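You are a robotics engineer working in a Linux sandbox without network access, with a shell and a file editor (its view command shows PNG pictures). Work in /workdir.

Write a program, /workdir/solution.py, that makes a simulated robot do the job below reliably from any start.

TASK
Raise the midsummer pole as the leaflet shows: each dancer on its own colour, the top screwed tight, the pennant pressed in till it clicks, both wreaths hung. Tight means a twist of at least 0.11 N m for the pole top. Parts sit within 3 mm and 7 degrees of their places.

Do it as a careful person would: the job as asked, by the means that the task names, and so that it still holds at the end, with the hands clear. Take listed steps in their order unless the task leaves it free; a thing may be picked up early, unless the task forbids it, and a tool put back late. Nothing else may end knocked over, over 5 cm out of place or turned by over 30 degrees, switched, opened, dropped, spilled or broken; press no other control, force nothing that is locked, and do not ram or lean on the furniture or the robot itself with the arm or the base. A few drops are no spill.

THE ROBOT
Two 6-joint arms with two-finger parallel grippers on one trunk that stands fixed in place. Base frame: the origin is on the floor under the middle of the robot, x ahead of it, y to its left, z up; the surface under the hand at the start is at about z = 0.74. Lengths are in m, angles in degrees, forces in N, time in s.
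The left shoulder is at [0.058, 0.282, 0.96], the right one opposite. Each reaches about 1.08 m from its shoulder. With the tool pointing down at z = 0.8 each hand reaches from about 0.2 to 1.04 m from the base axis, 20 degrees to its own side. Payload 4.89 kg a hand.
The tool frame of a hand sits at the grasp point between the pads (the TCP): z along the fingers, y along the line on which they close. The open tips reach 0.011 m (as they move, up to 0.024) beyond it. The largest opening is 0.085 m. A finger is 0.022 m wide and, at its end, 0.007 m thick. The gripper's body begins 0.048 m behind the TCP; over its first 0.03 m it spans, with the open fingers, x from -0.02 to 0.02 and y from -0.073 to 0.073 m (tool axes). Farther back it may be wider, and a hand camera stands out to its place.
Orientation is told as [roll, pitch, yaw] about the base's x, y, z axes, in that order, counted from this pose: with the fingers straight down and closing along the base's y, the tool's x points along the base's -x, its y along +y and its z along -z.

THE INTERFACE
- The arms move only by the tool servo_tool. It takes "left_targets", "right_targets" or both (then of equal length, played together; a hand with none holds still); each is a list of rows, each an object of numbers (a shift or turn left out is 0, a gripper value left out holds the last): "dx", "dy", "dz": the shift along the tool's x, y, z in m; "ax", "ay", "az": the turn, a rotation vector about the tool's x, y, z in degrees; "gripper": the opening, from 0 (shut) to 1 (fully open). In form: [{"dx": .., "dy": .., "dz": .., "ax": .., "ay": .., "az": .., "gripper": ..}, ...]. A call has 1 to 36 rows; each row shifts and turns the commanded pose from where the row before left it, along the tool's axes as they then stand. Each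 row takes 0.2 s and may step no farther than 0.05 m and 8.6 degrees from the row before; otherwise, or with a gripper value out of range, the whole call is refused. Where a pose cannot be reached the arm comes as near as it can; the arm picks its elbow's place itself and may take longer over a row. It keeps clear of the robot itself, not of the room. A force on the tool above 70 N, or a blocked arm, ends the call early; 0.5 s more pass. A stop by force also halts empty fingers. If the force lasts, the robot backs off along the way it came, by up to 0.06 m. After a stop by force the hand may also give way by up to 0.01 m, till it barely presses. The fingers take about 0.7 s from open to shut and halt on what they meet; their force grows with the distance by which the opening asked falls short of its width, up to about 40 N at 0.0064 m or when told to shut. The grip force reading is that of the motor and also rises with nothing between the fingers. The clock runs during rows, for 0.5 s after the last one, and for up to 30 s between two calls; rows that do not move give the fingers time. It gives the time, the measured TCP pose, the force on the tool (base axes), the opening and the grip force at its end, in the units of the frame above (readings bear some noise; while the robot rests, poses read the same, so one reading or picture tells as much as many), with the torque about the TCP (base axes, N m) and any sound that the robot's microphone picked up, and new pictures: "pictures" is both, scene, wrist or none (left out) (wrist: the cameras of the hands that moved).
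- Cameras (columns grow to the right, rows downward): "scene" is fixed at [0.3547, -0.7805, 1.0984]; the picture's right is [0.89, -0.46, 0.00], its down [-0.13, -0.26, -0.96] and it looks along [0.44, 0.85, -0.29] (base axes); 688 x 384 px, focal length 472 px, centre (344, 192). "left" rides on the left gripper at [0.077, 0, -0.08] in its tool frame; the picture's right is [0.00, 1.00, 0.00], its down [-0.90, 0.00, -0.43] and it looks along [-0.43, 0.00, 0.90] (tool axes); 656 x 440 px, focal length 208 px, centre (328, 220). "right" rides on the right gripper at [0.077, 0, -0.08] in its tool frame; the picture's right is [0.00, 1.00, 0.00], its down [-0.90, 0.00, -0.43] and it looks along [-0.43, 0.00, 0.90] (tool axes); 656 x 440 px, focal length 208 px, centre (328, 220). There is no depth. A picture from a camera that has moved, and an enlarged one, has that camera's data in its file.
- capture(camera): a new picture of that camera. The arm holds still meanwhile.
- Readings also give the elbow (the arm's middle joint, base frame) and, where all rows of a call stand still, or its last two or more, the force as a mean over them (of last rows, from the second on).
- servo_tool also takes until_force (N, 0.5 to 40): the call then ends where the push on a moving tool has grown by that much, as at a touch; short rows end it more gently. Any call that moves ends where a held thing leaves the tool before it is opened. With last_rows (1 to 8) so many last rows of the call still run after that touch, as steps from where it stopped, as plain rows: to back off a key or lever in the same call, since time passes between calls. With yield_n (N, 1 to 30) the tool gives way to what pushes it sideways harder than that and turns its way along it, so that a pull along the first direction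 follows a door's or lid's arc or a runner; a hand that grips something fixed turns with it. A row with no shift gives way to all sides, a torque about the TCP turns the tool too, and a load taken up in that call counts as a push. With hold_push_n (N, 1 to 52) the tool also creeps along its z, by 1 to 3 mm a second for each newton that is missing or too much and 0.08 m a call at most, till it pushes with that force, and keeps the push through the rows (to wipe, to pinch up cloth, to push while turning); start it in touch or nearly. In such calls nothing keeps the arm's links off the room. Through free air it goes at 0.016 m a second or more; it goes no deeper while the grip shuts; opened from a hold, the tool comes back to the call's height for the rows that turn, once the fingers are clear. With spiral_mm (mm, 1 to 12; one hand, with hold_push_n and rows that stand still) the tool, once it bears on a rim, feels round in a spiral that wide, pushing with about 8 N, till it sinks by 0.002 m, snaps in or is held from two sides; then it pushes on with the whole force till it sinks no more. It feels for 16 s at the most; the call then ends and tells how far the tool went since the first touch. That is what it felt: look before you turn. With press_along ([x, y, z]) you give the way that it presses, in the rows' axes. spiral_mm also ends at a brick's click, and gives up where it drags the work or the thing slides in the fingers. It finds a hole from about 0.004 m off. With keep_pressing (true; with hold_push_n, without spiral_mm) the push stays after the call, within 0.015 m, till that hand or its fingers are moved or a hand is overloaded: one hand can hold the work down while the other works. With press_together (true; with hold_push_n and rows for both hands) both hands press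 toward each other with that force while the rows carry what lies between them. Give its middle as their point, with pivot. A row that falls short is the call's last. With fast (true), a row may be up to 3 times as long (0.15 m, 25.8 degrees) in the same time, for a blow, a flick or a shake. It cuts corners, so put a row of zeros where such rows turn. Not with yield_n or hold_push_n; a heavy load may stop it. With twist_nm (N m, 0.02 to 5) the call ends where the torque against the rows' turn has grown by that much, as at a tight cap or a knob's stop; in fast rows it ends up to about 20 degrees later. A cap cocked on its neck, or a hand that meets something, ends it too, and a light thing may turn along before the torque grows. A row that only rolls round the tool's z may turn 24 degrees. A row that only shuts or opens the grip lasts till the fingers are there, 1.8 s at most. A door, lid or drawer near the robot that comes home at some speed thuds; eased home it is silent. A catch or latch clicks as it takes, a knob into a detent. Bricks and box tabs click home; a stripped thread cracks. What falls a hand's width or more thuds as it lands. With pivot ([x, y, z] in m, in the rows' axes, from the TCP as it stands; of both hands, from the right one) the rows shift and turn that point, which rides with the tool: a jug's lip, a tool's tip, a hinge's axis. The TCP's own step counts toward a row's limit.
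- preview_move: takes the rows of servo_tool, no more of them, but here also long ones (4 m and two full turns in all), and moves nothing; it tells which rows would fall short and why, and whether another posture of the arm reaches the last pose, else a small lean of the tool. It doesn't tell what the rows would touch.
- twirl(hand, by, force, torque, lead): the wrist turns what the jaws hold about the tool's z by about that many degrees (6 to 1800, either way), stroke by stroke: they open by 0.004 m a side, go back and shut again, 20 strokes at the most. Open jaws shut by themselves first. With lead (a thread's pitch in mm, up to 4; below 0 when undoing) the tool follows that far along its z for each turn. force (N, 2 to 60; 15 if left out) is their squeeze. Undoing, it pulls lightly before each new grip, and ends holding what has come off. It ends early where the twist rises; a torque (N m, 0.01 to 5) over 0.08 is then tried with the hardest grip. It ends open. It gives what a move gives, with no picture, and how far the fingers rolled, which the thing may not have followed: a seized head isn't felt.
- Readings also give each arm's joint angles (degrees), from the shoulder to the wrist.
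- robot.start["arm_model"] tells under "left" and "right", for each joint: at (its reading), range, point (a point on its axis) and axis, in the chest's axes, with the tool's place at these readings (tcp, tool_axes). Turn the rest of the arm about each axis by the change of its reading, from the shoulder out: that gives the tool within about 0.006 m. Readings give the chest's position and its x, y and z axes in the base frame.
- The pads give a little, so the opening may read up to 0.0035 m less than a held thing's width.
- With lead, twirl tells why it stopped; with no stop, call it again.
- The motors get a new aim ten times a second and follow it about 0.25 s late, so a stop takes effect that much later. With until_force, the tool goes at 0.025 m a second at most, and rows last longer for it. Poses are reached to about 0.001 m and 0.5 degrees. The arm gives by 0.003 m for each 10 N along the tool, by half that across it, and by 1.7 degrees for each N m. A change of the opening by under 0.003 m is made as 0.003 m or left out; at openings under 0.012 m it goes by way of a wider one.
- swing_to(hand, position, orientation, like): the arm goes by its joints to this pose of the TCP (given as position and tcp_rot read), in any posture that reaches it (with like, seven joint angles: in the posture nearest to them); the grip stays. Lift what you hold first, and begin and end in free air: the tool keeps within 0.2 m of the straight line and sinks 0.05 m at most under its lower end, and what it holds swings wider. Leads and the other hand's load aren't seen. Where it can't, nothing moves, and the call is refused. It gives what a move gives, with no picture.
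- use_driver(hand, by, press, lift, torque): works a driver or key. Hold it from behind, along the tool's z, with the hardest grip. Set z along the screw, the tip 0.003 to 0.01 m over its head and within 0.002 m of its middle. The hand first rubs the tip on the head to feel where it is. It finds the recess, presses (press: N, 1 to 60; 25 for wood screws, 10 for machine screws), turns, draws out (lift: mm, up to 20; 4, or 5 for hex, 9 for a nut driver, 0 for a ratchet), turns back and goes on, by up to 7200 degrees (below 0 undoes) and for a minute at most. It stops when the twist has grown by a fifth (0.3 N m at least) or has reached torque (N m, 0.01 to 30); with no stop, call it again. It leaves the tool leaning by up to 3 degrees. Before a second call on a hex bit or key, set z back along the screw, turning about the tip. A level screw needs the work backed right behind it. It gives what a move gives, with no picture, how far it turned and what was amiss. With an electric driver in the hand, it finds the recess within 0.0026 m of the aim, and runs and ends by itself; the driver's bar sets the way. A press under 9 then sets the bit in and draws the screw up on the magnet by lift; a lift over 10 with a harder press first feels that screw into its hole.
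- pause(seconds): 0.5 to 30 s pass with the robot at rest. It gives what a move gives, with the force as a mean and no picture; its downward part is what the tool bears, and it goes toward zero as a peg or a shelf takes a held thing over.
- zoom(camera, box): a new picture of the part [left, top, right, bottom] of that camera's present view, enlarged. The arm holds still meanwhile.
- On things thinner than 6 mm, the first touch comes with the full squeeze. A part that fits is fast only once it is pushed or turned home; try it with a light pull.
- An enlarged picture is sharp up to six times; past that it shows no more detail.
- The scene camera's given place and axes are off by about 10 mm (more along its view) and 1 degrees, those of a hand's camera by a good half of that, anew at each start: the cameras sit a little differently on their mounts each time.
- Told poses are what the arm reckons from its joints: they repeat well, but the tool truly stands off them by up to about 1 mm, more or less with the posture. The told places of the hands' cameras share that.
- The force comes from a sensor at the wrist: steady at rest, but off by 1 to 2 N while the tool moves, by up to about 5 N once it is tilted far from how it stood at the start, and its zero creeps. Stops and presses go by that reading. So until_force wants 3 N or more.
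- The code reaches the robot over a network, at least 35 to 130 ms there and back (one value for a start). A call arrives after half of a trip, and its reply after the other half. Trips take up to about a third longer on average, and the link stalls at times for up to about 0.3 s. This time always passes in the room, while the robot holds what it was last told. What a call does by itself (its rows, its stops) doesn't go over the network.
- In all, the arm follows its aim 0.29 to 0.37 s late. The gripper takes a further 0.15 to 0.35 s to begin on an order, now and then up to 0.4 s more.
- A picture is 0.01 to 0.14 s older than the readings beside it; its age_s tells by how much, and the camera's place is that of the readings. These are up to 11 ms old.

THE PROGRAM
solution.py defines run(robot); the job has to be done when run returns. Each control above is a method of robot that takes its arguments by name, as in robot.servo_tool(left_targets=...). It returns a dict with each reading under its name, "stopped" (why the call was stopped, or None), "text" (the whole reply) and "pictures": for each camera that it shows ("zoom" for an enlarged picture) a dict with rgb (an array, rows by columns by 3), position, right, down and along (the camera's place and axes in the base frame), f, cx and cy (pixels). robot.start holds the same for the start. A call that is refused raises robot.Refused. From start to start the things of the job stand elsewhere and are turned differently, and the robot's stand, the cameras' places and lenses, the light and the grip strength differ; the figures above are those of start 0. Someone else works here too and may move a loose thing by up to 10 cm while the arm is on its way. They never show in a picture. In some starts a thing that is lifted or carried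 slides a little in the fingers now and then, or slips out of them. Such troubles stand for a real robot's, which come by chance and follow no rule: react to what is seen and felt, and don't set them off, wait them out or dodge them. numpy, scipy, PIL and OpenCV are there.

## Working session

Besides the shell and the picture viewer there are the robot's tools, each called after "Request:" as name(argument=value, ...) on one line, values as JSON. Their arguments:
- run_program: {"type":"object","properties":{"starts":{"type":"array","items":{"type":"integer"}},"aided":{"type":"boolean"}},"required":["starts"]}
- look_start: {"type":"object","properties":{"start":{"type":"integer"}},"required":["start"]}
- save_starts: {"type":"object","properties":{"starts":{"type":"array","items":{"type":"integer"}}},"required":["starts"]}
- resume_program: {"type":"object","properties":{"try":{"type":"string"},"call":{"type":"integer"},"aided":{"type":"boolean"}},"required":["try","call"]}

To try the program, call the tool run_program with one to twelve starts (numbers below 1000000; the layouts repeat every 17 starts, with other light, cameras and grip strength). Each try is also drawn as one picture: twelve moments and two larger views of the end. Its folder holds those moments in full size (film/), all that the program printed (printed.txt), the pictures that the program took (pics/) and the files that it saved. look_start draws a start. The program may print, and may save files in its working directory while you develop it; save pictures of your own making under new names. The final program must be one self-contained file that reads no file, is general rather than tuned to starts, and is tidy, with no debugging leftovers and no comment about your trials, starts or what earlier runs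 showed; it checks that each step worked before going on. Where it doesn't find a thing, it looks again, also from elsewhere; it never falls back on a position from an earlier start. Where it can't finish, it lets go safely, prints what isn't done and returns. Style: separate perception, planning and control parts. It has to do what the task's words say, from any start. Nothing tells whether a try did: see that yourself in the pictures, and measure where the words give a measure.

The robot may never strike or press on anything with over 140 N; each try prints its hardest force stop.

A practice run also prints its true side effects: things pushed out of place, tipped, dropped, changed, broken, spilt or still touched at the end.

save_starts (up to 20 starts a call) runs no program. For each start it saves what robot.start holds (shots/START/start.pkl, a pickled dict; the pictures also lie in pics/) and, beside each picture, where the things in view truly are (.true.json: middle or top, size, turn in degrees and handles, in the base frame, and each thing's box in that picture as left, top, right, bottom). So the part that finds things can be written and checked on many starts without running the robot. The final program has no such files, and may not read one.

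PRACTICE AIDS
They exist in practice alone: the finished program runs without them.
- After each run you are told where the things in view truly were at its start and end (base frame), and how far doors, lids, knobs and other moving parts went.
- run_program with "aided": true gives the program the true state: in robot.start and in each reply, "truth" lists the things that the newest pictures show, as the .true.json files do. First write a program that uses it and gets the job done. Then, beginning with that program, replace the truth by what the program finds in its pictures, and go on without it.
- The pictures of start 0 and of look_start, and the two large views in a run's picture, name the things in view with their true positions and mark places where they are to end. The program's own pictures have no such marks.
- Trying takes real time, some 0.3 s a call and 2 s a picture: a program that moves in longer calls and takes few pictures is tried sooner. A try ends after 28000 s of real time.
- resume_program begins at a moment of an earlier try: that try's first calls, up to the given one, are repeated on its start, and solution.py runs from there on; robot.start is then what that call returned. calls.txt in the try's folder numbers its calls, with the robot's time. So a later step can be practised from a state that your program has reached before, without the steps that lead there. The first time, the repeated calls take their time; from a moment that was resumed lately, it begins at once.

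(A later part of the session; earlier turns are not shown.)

```bash
cd /workdir; sed -n 300,570p src/e_plan.py
```

```text
            if grip.cost + across >= limit:
                break
            cost, spare = taking_cost(taking, name, frame, grip, lift_for(name))
            cost += grip.cost + across + 1.5 * scene.failures.count(attempt_of(name, side, grip))
            for goal in goals:
                if cost < limit:
                    total = cost + putting_cost(putting, name, goal, way, grip, hover) + gap(frame, goal)[1] / 400
                    if total < limit:
                        best, limit = Carry(total, side, grip, goal, spare), total
    return best


def carry_home(scene, name, frame=None, limit=12.0):
    """The best way to take a part to its place in a single grip, when its turn has come.

    A pennant that lies flat is stood in the top any way round, to be taken anew from above."""
    scene = scene.before(name)
    frame = scene.frames[name] if frame is None else frame
    seats, way = scene.seats(name)
    if name == "pennant" and frame[2, 2] < 0.5:
        seats = [seats[0] @ spin for spin in spins(24)]
    return best_carry(scene, name, frame, seats, limit, way)


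def free_spots(scene, name, site):
    """Places on the table, well clear of all else and of the foot's site, the handiest first."""
    taken = cKDTree(np.vstack([apply(frame, model.cloud)[:, :2] for model, frame in scene.others(name)]))
    spots = np.array(list(itertools.product(scene.edge + np.arange(0.08, 0.27, 0.03), np.arange(-0.3, 0.4, 0.03))))
    free = np.minimum(taken.query(spots)[0], np.linalg.norm(spots - site[:2], axis=1) - 0.11) - PARTS[name].model.radius
    if "rack" in scene.frames:          # the table ends a little to the right of it
        free = np.minimum(free, spots[:, 1] - scene.frames["rack"][1, 3] + 0.13 - PARTS[name].model.radius)
    merit = 8 * np.minimum(free, 0.05) - np.abs(spots[:, 0] - site[0]) - 0.7 * np.abs(spots[:, 1] - site[1])
    merit -= 0.3 * np.linalg.norm(spots - scene.frames[name][:2, 3], axis=1)
    kept = []
    for index in np.argsort(-merit):
        if free[index] > 0.015 and all(norm(spots[index] - spot[:2]) > 0.07 for spot in kept):
            kept.append(np.r_[spots[index], scene.table])
    return kept


def placings(part, frame, spot):
    """The ways to set a part down on a spot, each as a list of poses that are the same for it."""
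    choices = [[pose(spot) @ resting(part.model) @ twin for twin in part.twins]] * part.round
    if frame[2, 2] < 0.9 or not part.round:
        rest = resting(part.model, part.settled(frame))
        choices += [[pose(spot) @ spin @ rest] for spin in spins(12)]
    return choices


def carry_aside(scene, name, site=None, twice=False):
    """A way to set a part down where it is easily taken on to its place, or, given a site, off the foot's way.

    With twice, it may have to be set down once more on its way."""
    def onward(first, limit):
        if site is not None:
            return first
        if not twice:
            return carry_home(scene, name, first.goal, limit)
        then = scene.copy()
        then.frames[name] = part.squared(first.goal)
        return best_carry(then, name, then.frames[name], placings(part, first.goal, spot)[0], limit)

    part, frame, best = PARTS[name], scene.frames[name], None
    if scene.in_rack(name) or twice and not part.round:
        return None
    for rank, spot in enumerate(free_spots(scene, name, scene.frames["foot"][:3, 3] if site is None else site)[:6]):
        for goals in placings(part, frame, spot):
            limit = (best.cost if best else 16.0 + 4 * twice) - 0.5 * rank
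            first = best_carry(scene, name, frame, goals, limit)
            then = first and onward(first, limit - first.cost)
            if then:
                best = first._replace(cost=first.cost + then.cost + 0.5 * rank)
    return best


def drag_shifts(scene, name, site):
    """Level shifts that would take a part into the open, each with its cost, the cheapest first."""
    part, frame = PARTS[name], scene.frames[name]
    cloud, others = apply(frame, part.model.cloud[::2]), np.vstack([apply(at, m.cloud) for m, at in scene.others(name)])
    in_way, in_plan = cKDTree(others[others[:, 2] > cloud[:, 2].min() + 0.003]), cKDTree(others[:, :2])
    middle, options = apply(frame, part.model.centre), []
    for angle, distance in itertools.product(range(0, 360, 20), (0.02, 0.04, 0.065, 0.09)):
        shift = distance * level(angle)
        end = middle + shift
        passing = np.mean([in_way.query(cloud + share * shift)[0].min() < 0.002 for share in np.arange(0.1, 1.1, 0.1)])
        free = in_plan.query(cloud[:, :2] + shift[:2])[0].min()
        free = free if site is None else min(free, norm((end - site)[:2]) - 0.085 - part.model.radius)
        rolling = part.round * (1 - abs(frame[:3, 2] @ level(angle)))
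        away = max(0, norm(end[:2] - (scene.edge + 0.12, 0.1)) - 0.15)
        if end[0] > min(scene.edge + 0.06, middle[0]):
            options.append((100 * passing * distance + 120 * max(0, 0.03 - free) + 8 * distance + rolling + 20 * away, shift))
    return sorted(options, key=lambda option: option[0])


def best_drag(scene, name, site=None):
    """The best way to drag a part that cannot be gripped, with the shut finger tips pressed on it; or None."""
    part, frame, best = PARTS[name], scene.frames[name], None
    touch, cloud = apply(frame, part.touch), apply(frame, part.model.cloud)
    touch[2] = cloud[np.hypot(*(cloud - touch)[:, :2].T) < 0.011, 2].max(initial=touch[2])
    if scene.in_rack(name) or scene.failures.count(("drag", name)) > 3:
        return None
    for side in SIDES:
        room, tools = scene.room(side, name, scene.ground_of(name, frame)), []
        for yaw, lean in itertools.product(range(0, 360, 30), (0, 15, -15, 30, -30, 45, -45)):
            rot = tool_axes(yaw, lean)
            tool = pose(touch - rot @ (-0.011 * np.sign(rot[2, 0].round(6)), 0, tip_reach(0)), rot)
            tools.append((room.cost_along(tool, -0.05 * rot[:, 2], 0.0) + abs(lean) / 30, tool))
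        for (cost, shift), (effort, tool) in itertools.product(drag_shifts(scene, name, site)[:24],
                                                               sorted(tools, key=lambda option: option[0])[:6]):
            cost += effort + 2 * scene.failures.count((name, shift.tobytes()))
            if cost < (best.cost if best else np.inf) and room.cost_along(tool, shift, 0.0) < np.inf:
                if room.cost_along(shifted(tool, shift), -0.05 * tool[:3, 2], 0.0) < np.inf:
                    best = Drag(cost, side, tool, shift)
    return best


def free_release(scene, side, name, tool, held):
    """A pose at which the held part, as it hangs, is a little over a free spot of the table."""
    then = scene.copy()
    then.frames[name] = tool @ held
    for spot in free_spots(then, name, scene.frames["foot"][:3, 3]):
        there = pose(spot + 0.02 * Z) @ resting(PARTS[name].model, then.frames[name][:3, :3]) @ inverse(held)
        for rise in (0, 0.02, 0.04):
            if scene.room(side).cost(shifted(there, rise * Z), OPEN / 2) < np.inf:
                return shifted(there, rise * Z)
    return parked(side)


def site_cost(scene, frame):
    """How ill a pose of the foot suits the work: the hands must reach over it, with the crossbar facing them."""
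    place = frame[:3, 3]
    near, far = sorted(SIDES, key=lambda side: norm(shoulder(side) - scene.frames["rack"][:3, 3]))
    reach = max(norm((place - shoulder(near))[:2]) - 0.78, norm((place - shoulder(far))[:2]) - 0.83)
    askew = abs(wrap(heading(frame[:3, 0]) - 90, 180))
    if reach > 0.035 or askew > 31 or not 0.105 < place[0] - scene.edge < 0.19:
        return np.inf
    return (max(reach, 0) / 0.03) ** 2 + (askew / 30) ** 2 + (max(0, scene.edge + 0.125 - place[0]) / 0.025) ** 2


def plan_site(scene):
    """Where to slide the foot, and the loose parts that are in the way of that."""
    frame, options = scene.frames["foot"], []
    clouds = {name: apply(there, PARTS[name].model.cloud)[::4, :2] for name, there in scene.frames.items()
              if name not in ["foot"] + scene.fitted}
    yaws = sorted(heading(frame[:3, 0]) + wrap(yaw - heading(frame[:3, 0]), 180) for yaw in range(60, 121, 10))
    for x, y in itertools.product(scene.edge + np.arange(0.11, 0.19, 0.01), np.arange(-0.2, 0.2, 0.01)):
        sites = [pose((x, y, frame[2, 3]), turn(Z, yaw)) for yaw in yaws]
        cost, site = min(((site_cost(scene, site) + gap(frame, site)[1] / 90, site) for site in sites),
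                         key=lambda option: option[0])
        if cost < np.inf:
            way = cKDTree(np.linspace(frame[:2, 3], (x, y), 12))
            blockers = [name for name, cloud in clouds.items() if way.query(cloud)[0].min() < FOOT_RADIUS + 0.008]
            for name, cloud in clouds.items():
                wanted = 0.09 if name in FIXTURES else 0.03
                cost += 2 * np.clip(1 - (np.hypot(*(cloud - (x, y)).T).min() - FOOT_RADIUS) / wanted, 0, 1) ** 2
            if not set(blockers) & {*FIXTURES, "pole", "pennant"}:
                options.append((cost + 6 * gap(frame, site)[0] + 3 * len(blockers), site, blockers))
    best = np.inf, None, []
    for cost, site, blockers in sorted(options, key=lambda option: option[0])[:60]:
        if cost < best[0]:
            then = scene.copy()
            then.move_foot(site)
            for name in {"pole", "pennant"} - set(scene.fitted):
                cost += max(0, (carry_home(then, name, limit=7) or [20])[0] - 3.3)
            best = min(best, (cost, site, blockers), key=lambda option: option[0])
    return best[1:]


def best_slide(scene, site):
    """The best hand and grip with which to slide the foot to the site: by two free pegs, or by the pole."""
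    frame, options = scene.frames["foot"], []
    name, grips = ("pole", POLE_HOLDS) if "pole" in scene.fitted else ("foot", PARTS["foot"].grips)
    for side in SIDES:
        room = scene.room(side, "foot", name)
        for grip in grips:
            cost, spare = taking_cost(room, name, scene.frames[name], grip)
            tool, joints = inverse(frame) @ scene.frames[name] @ grip.tool, []
            if cost < np.inf:
                way = [between(frame, site, share) @ tool for share in np.linspace(0, 1, 8)]
                cost += max(room.cost(step, min(grip.width + spare, OPEN)) for step in way)
                joints = [joints_for(side, step) for step in way]
            if cost < np.inf and np.abs(np.diff(joints, axis=0)).max() < 90:
                options.append(Carry(cost + grip.cost, side, grip, site, spare))
    return min(options, key=lambda carry: carry.cost, default=None)


def rolled(side, tool, roll):
    """The pose turned about its own z, so that the last joint stands at that angle; None if it is out of reach."""
    joints = joints_for(side, tool)
    joints = joints_for(side, tool @ pose(rot=turn(Z, 90))) if joints is None else joints
    return None if joints is None else arm_at(side, np.r_[joints[:5], roll])[0]


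def best_turning(scene, name, handy):
    """The hand that can turn a fitted dancer farthest, the handy one if it will do, and the range of its roll."""
    back, options = stand_off(name, TURN_GRIP), []
    for side in SIDES:
        room = scene.room(side, name, "foot")
        tools = {roll: rolled(side, scene.frames[name] @ TURN_GRIP.tool, roll) for roll in range(-160, 161, 20)}
        free = {roll: tool is not None and room.cost_along(tool, back * Z, TURN_GRIP.width + 0.008) < np.inf
                for roll, tool in tools.items()}
        runs = [list(run) for is_free, run in itertools.groupby(free, free.get) if is_free]
        options += [(run[-1] - run[0] + 90 * (side == handy), side, run[0], run[-1]) for run in runs if len(run) > 2]
    return max(options)[1:] if options else None


def best_screwing(scene):
    """The best hold on the pole that leaves the other hand free to turn the top; None if there is none."""
    tool, options = scene.frames["top"] @ SCREW_GRIP.tool, []
    for side in SIDES:
        room = scene.room(other_side(side), "pole")
        holds = [(*taking_cost(room, "pole", scene.frames["pole"], grip), grip) for grip in POLE_HOLDS]
        turning = [rolled(side, tool, roll) for roll in range(-150, 151, 30)]
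        for cost, spare, grip in sorted(holds, key=lambda hold: hold[0] + hold[2].cost)[:4]:
            if cost < np.inf and turning[0] is not None:
                then = scene.copy()
                then.stays[other_side(side)] = scene.frames["pole"] @ grip.tool
                free, back = then.room(side, "top", "pole", "crossbar"), stand_off("top", SCREW_GRIP)
                cost += grip.cost + max(free.cost_along(step, back * Z, 0.034) for step in turning)
                options.append(Carry(cost, other_side(side), grip, scene.frames["pole"], spare))
    return min((carry for carry in options if carry.cost < np.inf), key=lambda carry: carry.cost, default=None)


def best_press(scene, place):
    """The hand, and its pose, with which to press down at that place."""
    options = [(side, pose(place, tool_axes(yaw))) for side in SIDES for yaw in range(-90, 91, 30)]
    return min(options, key=lambda option: scene.room(option[0], "pennant").cost_along(option[1], 0.03 * Z, 0.03))


def outlook(scene, side, x, y, yaw):
    """A free pose, high over that place or near it, from which to look at the table; None if there is none."""
    tools = (pose((x - back, y, z), tool_axes(yaw, 16)) for back in (0, 0.05, 0.1) for z in (1.1, 1.15))
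    return next((tool for tool in tools if scene.room(side).cost_along(tool, -0.01 * Z, OPEN) < 2.5), None)


def viewpoint(point, yaw, lean, roll, distance):
    """A tool pose that shows the point clear of the fingers, looking along that yaw and lean, rolled about the ray."""
    ray = turn(Z, yaw) @ turn(Y, -lean) @ -Z
    rot = turn(ray, roll) @ tool_axes(yaw, lean - 13)
    return pose(point - distance * ray - rot @ CAMERA[:3, 3], rot)


def close_viewpoints(scene, point):
    """A hand, and up to three free poses from which it sees the point from near by and from different sides."""
    options = []
    for side in SIDES:
        room, ahead, chosen = scene.room(side), heading(point - shoulder(side)), []
        for yaw, lean in ((-65, 28), (0, 0), (65, 28)):
            tools = (viewpoint(point, ahead + yaw * share, lean + more, 0, distance)
                     for distance in (0.2, 0.25, 0.31, 0.38) for share, more in ((1, 0), (0.8, 12), (0.5, 22), (0.3, 35)))
            chosen += itertools.islice((tool for tool in tools if room.cost(shifted(tool, -0.02 * Z), OPEN) < 1.5), 1)
        spread = max((angle_between(a[:3, 2], b[:3, 2]) for a, b in itertools.combinations(chosen, 2)), default=0)
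        options.append((sum(0.2 / norm(tool[:3, 3] - point) for tool in chosen) + spread / 30, side, chosen))
    return max(options, key=lambda option: option[0] + 2 * SIDES[option[1]] * point[1])[1:]


def calibration_poses(scene, side, count=7):
    """Free poses that show the foot from directions as different as may be, in the order of the wrist's roll."""
    point, room, options = scene.frames["foot"][:3, 3], scene.room(side), []
    for yaw, lean, roll in itertools.product((0, 35, -35), (5, 18, 30, 42), range(-135, 136, 45)):
        tools = (viewpoint(point, heading(point - shoulder(side)) + yaw, lean, roll, distance)
                 for distance in np.arange(0.31, 0.5, 0.02))
        options += itertools.islice((tool for tool in tools if room.cost(shifted(tool, -0.01 * Z), OPEN) < 1.2), 1)
    chosen = options[:1]
    while len(chosen) < min(count, len(options)):
        novelty = [min(gap(tool, other)[1] + 2 * angle_between(tool[2, :3], other[2, :3]) for other in chosen)
                   for tool in options]
        chosen.append(options[np.argmax(novelty)])
    return sorted(chosen, key=lambda tool: joints_for(side, tool)[5])
```

```bash
cd /workdir; cat src/f_control.py src/c2_table.py
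```

```text
# =============================================================================
# CONTROL: moving and gripping
# =============================================================================
STRIDE, SWING = 0.04, 8.0       # the most that one row shifts and turns in free air


class Mishap(Exception):
    """A step did not go as it should."""


def eased(way, pace):
    """Poses, one for each row, that follow a line of poses and start and stop gently."""
    steps = [max(moved / STRIDE, turning / SWING) / pace + 1e-9 for moved, turning in map(gap, way, way[1:])]
    marks = np.r_[0, np.cumsum(steps)]
    if marks[-1] < 0.05:
        return way[-1:]
    count = int(np.ceil(marks[-1])) + 3
    speeds = np.minimum(1, (np.minimum(np.arange(count), np.arange(count)[::-1]) + 0.5) / 3)
    along = np.interp(np.cumsum(speeds) / speeds.sum() * marks[-1], marks, np.arange(len(way)))
    indices = np.minimum(along.astype(int), len(way) - 2)
    return [between(way[index], way[index + 1], at - index) for index, at in zip(indices, along)]


class Hand:
    """An arm with its gripper."""

    def __init__(self, robot, side, readings):
        self.robot, self.side = robot, side
        self.readings = readings            # the robot's last reply, shared by both hands
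        self.errors = np.zeros(6)           # of the joints' readings
        self.aim = self.tool                # the commanded pose
        self.holds, self.held = None, None  # the name of the lifted part, and its pose in the tool's frame
        self.way_out = None                 # while the fingers are round a thing: how wide to open, how far to back

    def read(self, name):
        return np.array(self.readings[f"{self.side}_{name}"], float)

    @property
    def tool(self):
        rot = Rotation.from_euler("xyz", self.read("tcp_rot"), degrees=True).as_matrix()
        return corrected(self.side, pose(self.read("position"), rot @ DOWN), self.errors)

    @property
    def opening(self):
        return float(self.read("opening"))

    @property
    def roll(self):
        """The last joint's angle, counted about the tool's z."""
        return -SIDES[self.side] * float(self.read("joint angles")[-1])

    def heard(self, *sounds):
        lines = [line for line in self.readings["text"].split("\n") if line.startswith("heard")]
        return any(sound in line for sound in sounds for line in lines)

    def send(self, rows, **options):
        """Plays the rows; tells whether the robot stopped before their end."""
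        self.readings.update(self.robot.servo_tool(**{self.side + "_targets": rows}, **options))
        stopped = bool(self.readings["stopped"])
        if stopped and self.holds and not options:
            self.readings.update(self.robot.pause(seconds=1.5))
        if stopped or "hold_push_n" in options:
            self.aim = self.tool
        if self.holds and self.opening < 0.002:
            name, self.way_out = self.holds, None
            self.open(0.014)
            raise Mishap(f"the {name} slipped out of the fingers")
        return stopped

    def play(self, poses, **options):
        """Takes the tool through the poses, one in each row; tells whether it was stopped."""
        for first in range(0, len(poses), 36):
            rows = []
            for there in poses[first:first + 36]:
                step, self.aim = inverse(self.aim) @ there, there
                values = np.r_[step[:3, 3], turn_vector(step[:3, :3])]
                rows.append(dict(zip(("dx", "dy", "dz", "ax", "ay", "az"), map(float, values))))
            if self.send(rows, **options):
                return True
        return False

    def follow(self, legs, pace=1.0):
        """Moves through free air along legs, each a list of poses, and comes to rest."""
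        poses = [self.aim]
        for leg in legs:
            poses += eased(poses[-1:] + leg, pace)
        goal = poses[-1]
        stopped = self.play(poses[1:] + [goal] * 2)
        distance, angle = gap(self.tool, goal)
        if stopped or distance > 0.008 or angle > 5:
            self.aim = self.tool
            raise Mishap(f"the {self.side} arm was held up")
        if distance > 0.001 or angle > 0.8:
            self.aim = self.tool
            self.play([goal] * 2)

    def move(self, goal, pace=0.5):
        self.follow([[goal]], pace)

    def trim(self, goal):
        """Moves to a near pose, and takes out what the arm falls short of it."""
        self.move(goal, 0.25)
        for _ in range(3):
            distance, angle = gap(self.tool, goal)
            if 0.0004 < distance < 0.008 or 0.3 < angle < 5:
                self.play([goal @ inverse(self.tool) @ self.aim] * 2)

    def feel(self, shift, force, step=0.004):
        """Moves straight on till something pushes back with that force; tells whether it did."""
        count = int(norm(shift) / step) + 1
        poses = [shifted(self.aim, shift * (index + 1) / count) for index in range(count)]
        return self.play(poses, until_force=force)

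    def rest(self):
        self.play([self.aim] * 2)

    def pressing(self, way, force):
        return dict(hold_push_n=force, press_along=[float(value) for value in way @ self.aim[:3, :3]])

    def spiral(self, way):
        """Feels round for the hole on whose rim the held part bears."""
        self.play([self.aim] * 2, spiral_mm=3.5, **self.pressing(way, 8))

    def waggle(self, way, centre, angle):
        """Turns the held part about its way in, pressing lightly, so that a square tenon may find its hole."""
        self.play([turned(self.aim, turn(way, angle * share), centre) for share in (0, 0, 1 / 3, 2 / 3, 1, 1, 1)],
                  **self.pressing(way, 5))

    def wipe(self, shift):
        """Moves by that level shift, pressing down lightly."""
        count = int(norm(shift) / 0.004) + 1
        self.play([shifted(self.aim, shift * index / count) for index in range(count + 1)], **self.pressing(-Z, 3))

    def open(self, width):
        self.holds = None
        self.send([{"gripper": min(width / OPEN, 1.0)}])

    def shut(self):
        self.send([{"gripper": 0.0}])

    def let_go(self):
        """Opens the fingers, and draws them back from what they are round."""
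        (width, back), self.way_out = self.way_out, None
        self.open(width)
        self.move(backed(self.aim, back), 0.3)

    def roll_by(self, angle, step, **options):
        """Rolls the tool about its z; tells whether it was stopped."""
        count = int(abs(angle) / step) + 1
        poses = [self.aim @ pose(rot=turn(Z, angle * (index + 1) / count)) for index in range(count)]
        return self.play(poses, **options)


# =============================================================================
# THE PARTS: how each lies about, how it may be held, and where it belongs
# =============================================================================
Grip = namedtuple("Grip", "tool width cost point")      # tool pose and point of touch, both in the part's frame
TIP_GAP = 0.0015                                        # between a finger's corner and what lies under it
CAMERA = pose((0.0765, 0, -0.08), axes_from((-0.4292, 0, 0.9032), (-0.9032, 0, -0.4292)))   # as built, tool frame


def grips_at(point, closing, approach, width, depth, cost, aside=0.0):
    """The two grips, camera to either side, whose tips reach depth beyond the point."""
    place = point + approach * (depth - tip_reach(width)) + aside * np.cross(closing, approach)
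    return [Grip(pose(place, axes_from(approach, way * closing)), width, cost, point) for way in (1, -1)]


def flat_grips(point, closing, down, width, floor, tilts, cost=0.0):
    """Grips, tilted about the closing line, on a part whose point lies only floor above the ground."""
    grips = []
    for tilt in tilts:
        aside, slant = np.clip(0.0003 * tilt, -0.007, 0.007), np.radians(abs(tilt))
        depth = (floor - TIP_GAP - (0.011 - abs(aside)) * np.sin(slant)) / np.cos(slant)
        grips += grips_at(point, closing, turn(closing, tilt) @ down, width, depth, cost + abs(tilt) / 10, aside)
    return grips


def round_grips(width, ways, count=12, first=0.0):
    """Grips from all round on a turned part; ways lists (tilt from its axis, height, depth, cost).

    Those cost more in which the camera would see the part end-on."""
    grips = []
    for (tilt, height, depth, cost), index in itertools.product(ways, range(count)):
        closing = level(first + 360 * index / count)
        both = grips_at(height * Z, closing, turn(closing, tilt) @ -Z, width, depth, cost)
        grips += [grip._replace(cost=cost + 2.5 * (abs(unit(grip.tool[:3, :3] @ CAMERA[:3, 3])[2]) > 0.9))
                  for grip in (both if tilt else both[:1])]
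    return grips


def end_grips(length):
    """Grips by both ends on a turned part that lies on its side."""
    return flat_grips(length / 2 * Z, Z, turn(Y, -3) @ X, length, 0.0105, (0, 15, -15, 30, -30, 45, -45), 2)


def resting(model, rot=np.eye(3), lift=0.0):
    """The model, so turned, with its middle over the origin and its lowest point at lift."""
    middle = rot @ model.centre
    return pose((-middle[0], -middle[1], lift - (model.points @ rot[2]).min()), rot)


def levelled(frame):
    """The pose spun about its own z, so that its y is level."""
    return pose(frame[:3, 3], axes_from(frame[:3, 2], Y if abs(frame[2, 2]) > 0.9 else np.cross(Z, frame[:3, 2])))


def spins(count):
    return [pose(rot=turn(Z, 360 * index / count)) for index in range(count)]


class Part:
    """What is known of a thing beforehand."""

    def __init__(self, model, key):
        self.model = model
        self.key = key                  # the paint by which it is sought
        self.laid = [resting(model)]    # how it is laid out for the job
        self.fallen = []                # how else it may come to lie
        self.grips = []                 # by which it can be fitted
        self.spare_grips = []           # by which it can only be moved about
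        self.lying_grips = None         # both kinds, for when it lies on its side: they refer to its levelled pose
        self.twins = spins(1)           # the turns that leave it the same
        self.looks = spins(1)           # those of them that change its pattern
        self.flip = np.eye(4)           # a turn that leaves it the same but upside down, if there is one
        self.touch = model.centre       # the point over which it is pressed to be dragged
        self.parent, self.seat = None, None
        self.entry = 0.0                # the length of the straight move into its seat
        self.stiff = 0.0                # how much of that, at the end, takes force
        self.play = 0.0014              # about how far off it may be and still go in

    @property
    def round(self):
        return len(self.twins) > 4

    def lying(self, slope, angles=(0,), lift=0.0):
        return [resting(self.model, turn(Y, slope) @ turn(Z, angle), lift) for angle in angles]

    def tumbled(self):
        """Poses on the ground with every side up, about 25 degrees apart."""
        return [rest for slope in np.linspace(0, 180, 9) for rest in
                self.lying(slope, np.arange(0, 360 / len(self.twins), 30.1 / (np.sin(np.radians(slope)) + 0.001)))]

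    def squared(self, frame):
        """The pose to which the grips refer: right side up, and for a round part levelled."""
        return levelled(frame) if self.round else max((frame, frame @ self.flip), key=lambda same: same[2, 2])

    def settled(self, frame):
        """The axes with which the part comes to rest when it is let down on the table from that pose."""
        turns = spins(72) if self.round or self.lying_grips else self.twins
        up = max(((rest @ spin)[2, :3] for rest in self.laid + self.fallen for spin in turns), key=frame[2, :3].dot)
        return frame[:3, :3] @ turn_onto(up, frame[2, :3])

    def grips_for(self, frame):
        """The grips for fitting, and the spare ones, for the part at that pose."""
        if self.lying_grips is None or frame[2, 2] > 0.7:
            return self.grips, self.spare_grips
        spin = inverse(frame) @ levelled(frame)
        return [[grip._replace(tool=spin @ grip.tool) for grip in grips] for grips in self.lying_grips]

    def nearest(self, frame, goal, any_spin=False):
        """Of the poses that are the same as goal for this part, the one that is turned least from frame."""
        if self.round or any_spin:
            return pose(goal[:3, 3], turn_onto(frame[:3, 2], goal[:3, 2]) @ frame[:3, :3])
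        return min((goal @ twin for twin in self.twins), key=lambda same: gap(frame, same)[1])


def foot_part():
    part = Part(foot_model(), "purple")
    part.model.cloud -= part.model.grain * Z        # finger tips may come as near to its top as to the table's
    pegs = [PEG_RING * level(angle) + (FOOT_TOP + 0.006) * Z for angle in PEG_ANGLES]
    for a, b in zip(pegs, pegs[1:] + pegs[:1]):
        part.grips += flat_grips((a + b) / 2, unit(b - a), -Z, 0.0701, 0.006, (0, 10, -10, 20, -20))
    return part


def dancer_part(colour, angle):
    part = Part(dancer_model(colour), "skin" if colour == "white" else colour)
    part.fallen, part.twins, part.touch = part.lying(92), spins(12), 0.015 * Z
    part.grips = round_grips(0.0228, ((0, 0.017, 0.0094, 0), (15, 0.017, 0.008, 0.7), (30, 0.017, 0.007, 1.5),
                                      (45, 0.013, 0.003, 3)))
    part.spare_grips = end_grips(0.052) + round_grips(0.0228, ((70, 0.016, 0.005, 2), (90, 0.016, 0.009, 1),
                                                               (112, 0.014, 0.005, 2.5), (135, 0.012, 0.002, 3.5)))
    part.spare_grips += round_grips(0.0228, ((38, 0.02, 0.008, 3), (46, 0.022, 0.008, 3.5), (55, 0.022, 0.008, 4)), 24)
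    part.spare_grips += round_grips(0.0178, [(tilt, 0.043, 0.004, 4.5) for tilt in (36, 42, 48, 55, 62)], 24)
    part.parent, part.seat, part.entry = "foot", pose(PEG_RING * level(angle) + FOOT_TOP * Z), PEG_TOP - FOOT_TOP
    return part


def pole_part():
    part = Part(pole_model(), "brass")
    part.laid, part.twins = [resting(part.model, lift=0.0065)], spins(2)
    part.fallen = part.lying(90.4, (0, 45, 90, 135), -0.001)
    part.grips = round_grips(0.0204, ((0, 0.143, 0.0174, 0), (20, 0.143, 0.012, 1.5), (45, 0.135, 0.0015, 4),
                                      (70, 0.135, 0.005, 4)), 16, 11.25)
    part.lying_grips = [[grip for height, cost in places
                         for grip in flat_grips(height * Z, Y, X, 0.0204, 0.0095, tilts, cost)]
                        for places, tilts in ((((0.135, 0), (0.11, 1)), (0, 15, 30, 40, 48)),
                                              (((0.09, 0), (0.06, 1.5), (0.12, 1.5), (0.15, 3)), (0, 20, -20)))]
    part.parent, part.seat, part.entry = "foot", pose((FOOT_TOP - TENON) * Z), TENON
    return part


def crossbar_part():
    part = Part(crossbar_model(), "brass")
    part.twins, part.flip, tilts = spins(2), pose(BAR_THICK * Z, turn(X, 180)), (0, 15, -15, 30, -30)
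    part.grips = flat_grips(0.006 * Z, Y, -Z, 0.0199, 0.0055, tilts)
    for along in (0.03, -0.03, 0.05, -0.05):
        part.spare_grips += flat_grips(0.006 * Z + along * X, Y, -Z, 0.0199, 0.0055, tilts, 40 * abs(along))
    part.parent, part.seat, part.entry = "pole", pose(SHOULDER * Z), STUD_TOP - SHOULDER
    return part


def top_part():
    part = Part(top_model(), "brass")
    part.laid, part.fallen = part.lying(94, (0, 60, 120)), [resting(part.model)]
    part.twins, part.looks, part.touch = spins(12), spins(6)[:3], 0.016 * Z
    part.grips = round_grips(0.0259, ((0, 0.012, 0.0074, 0), (20, 0.012, 0.006, 1), (48, 0.012, 0.0035, 2),
                                      (66, 0.013, 0.006, 2), (86, 0.014, 0.009, 2)))
    part.spare_grips = end_grips(TOP_HEIGHT) + round_grips(0.0259, ((106, 0.013, 0.006, 2), (126, 0.012, 0.004, 3)))
    height = SHOULDER + BAR_THICK + THREAD_START
    part.parent, part.seat, part.entry = "pole", pose(height * Z), STUD_TOP - height
    return part


def pennant_part():
    part = Part(pennant_model(), "blue")
    part.laid, part.fallen = [resting(part.model, turn(Y, 2.1), 0.0059)], part.lying(89, (87.4, 272.6))
    part.grips = flat_grips(0.04 * Z, Y, -Z, 0.006, 0.0185, (0, 15, -15))
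    for down in (Y, -Y):
        part.grips += flat_grips(0.0175 * Z, X, down, 0.006, 0.0034, (0,), 3)
    part.parent, part.seat, part.entry = "top", pose((TOP_HEIGHT - SOCKET) * Z), SOCKET
    part.stiff, part.play, part.touch = 0.006, 0.0011, 0.038 * Z + 0.005 * X
    return part


def wreath_part():
    part = Part(wreath_model(), "yellow")
    part.laid, part.twins = [resting(part.model, turn(X, 86), -0.0015)], spins(2)
    for bore in (X, -X):
        down, middle = turn(bore, -4) @ np.cross(Z, bore), np.zeros(3)
        part.grips += flat_grips(middle, bore, down, 0.056, 0.006, (0, -10, -20))
        for angle in (0, 22.5, -22.5, 45, -45):
            part.spare_grips += flat_grips(middle, turn(down, angle) @ bore, down, 0.056, 0.006,
                                           (0, 10, -10, 20, -20, 30, -30, 40, -40), abs(angle) / 45)
        for angle in range(45, 316, 45):
            out = turn(down, angle) @ np.cross(bore, down)
            part.spare_grips += flat_grips(0.0212 * out, out, down, 0.0135, 0.006, (0,), 3)
    part.parent, part.seat = "crossbar", pose((HOOK, 0, BAR_THICK / 2 - EYE))
    part.entry, part.play, part.touch = PIN_END - HOOK + 0.004, 0.002, np.zeros(3)
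    return part


FIXTURES = {"leaflet": Part(leaflet_model(), "green"), "rack": Part(rack_model(), "brown"),
            "stand": Part(stand_model(), "brown"), "feeder": Part(feeder_model(), "slate")}
DANCERS = {colour + " dancer": dancer_part(colour, angle) for colour, angle in zip(COLOURS, PEG_ANGLES)}
WREATHS = dict.fromkeys(("left wreath", "right wreath"), wreath_part())
PARTS = {**FIXTURES, "foot": foot_part(), **DANCERS, "pole": pole_part(), "crossbar": crossbar_part(),
         "top": top_part(), "pennant": pennant_part(), **WREATHS}
ORDER = [name for name, part in PARTS.items() if part.parent]
POLE_HOLDS = round_grips(0.0204, ((70, 0.115, 0.0124, 0), (58, 0.112, 0.0124, 1)), 16, 11.25)
SCREW_GRIP = PARTS["top"].grips[0]
TURN_GRIP = round_grips(0.0228, ((0, 0.018, 0.002, 0),))[0]     # on a fitted dancer, high above its neighbours
```

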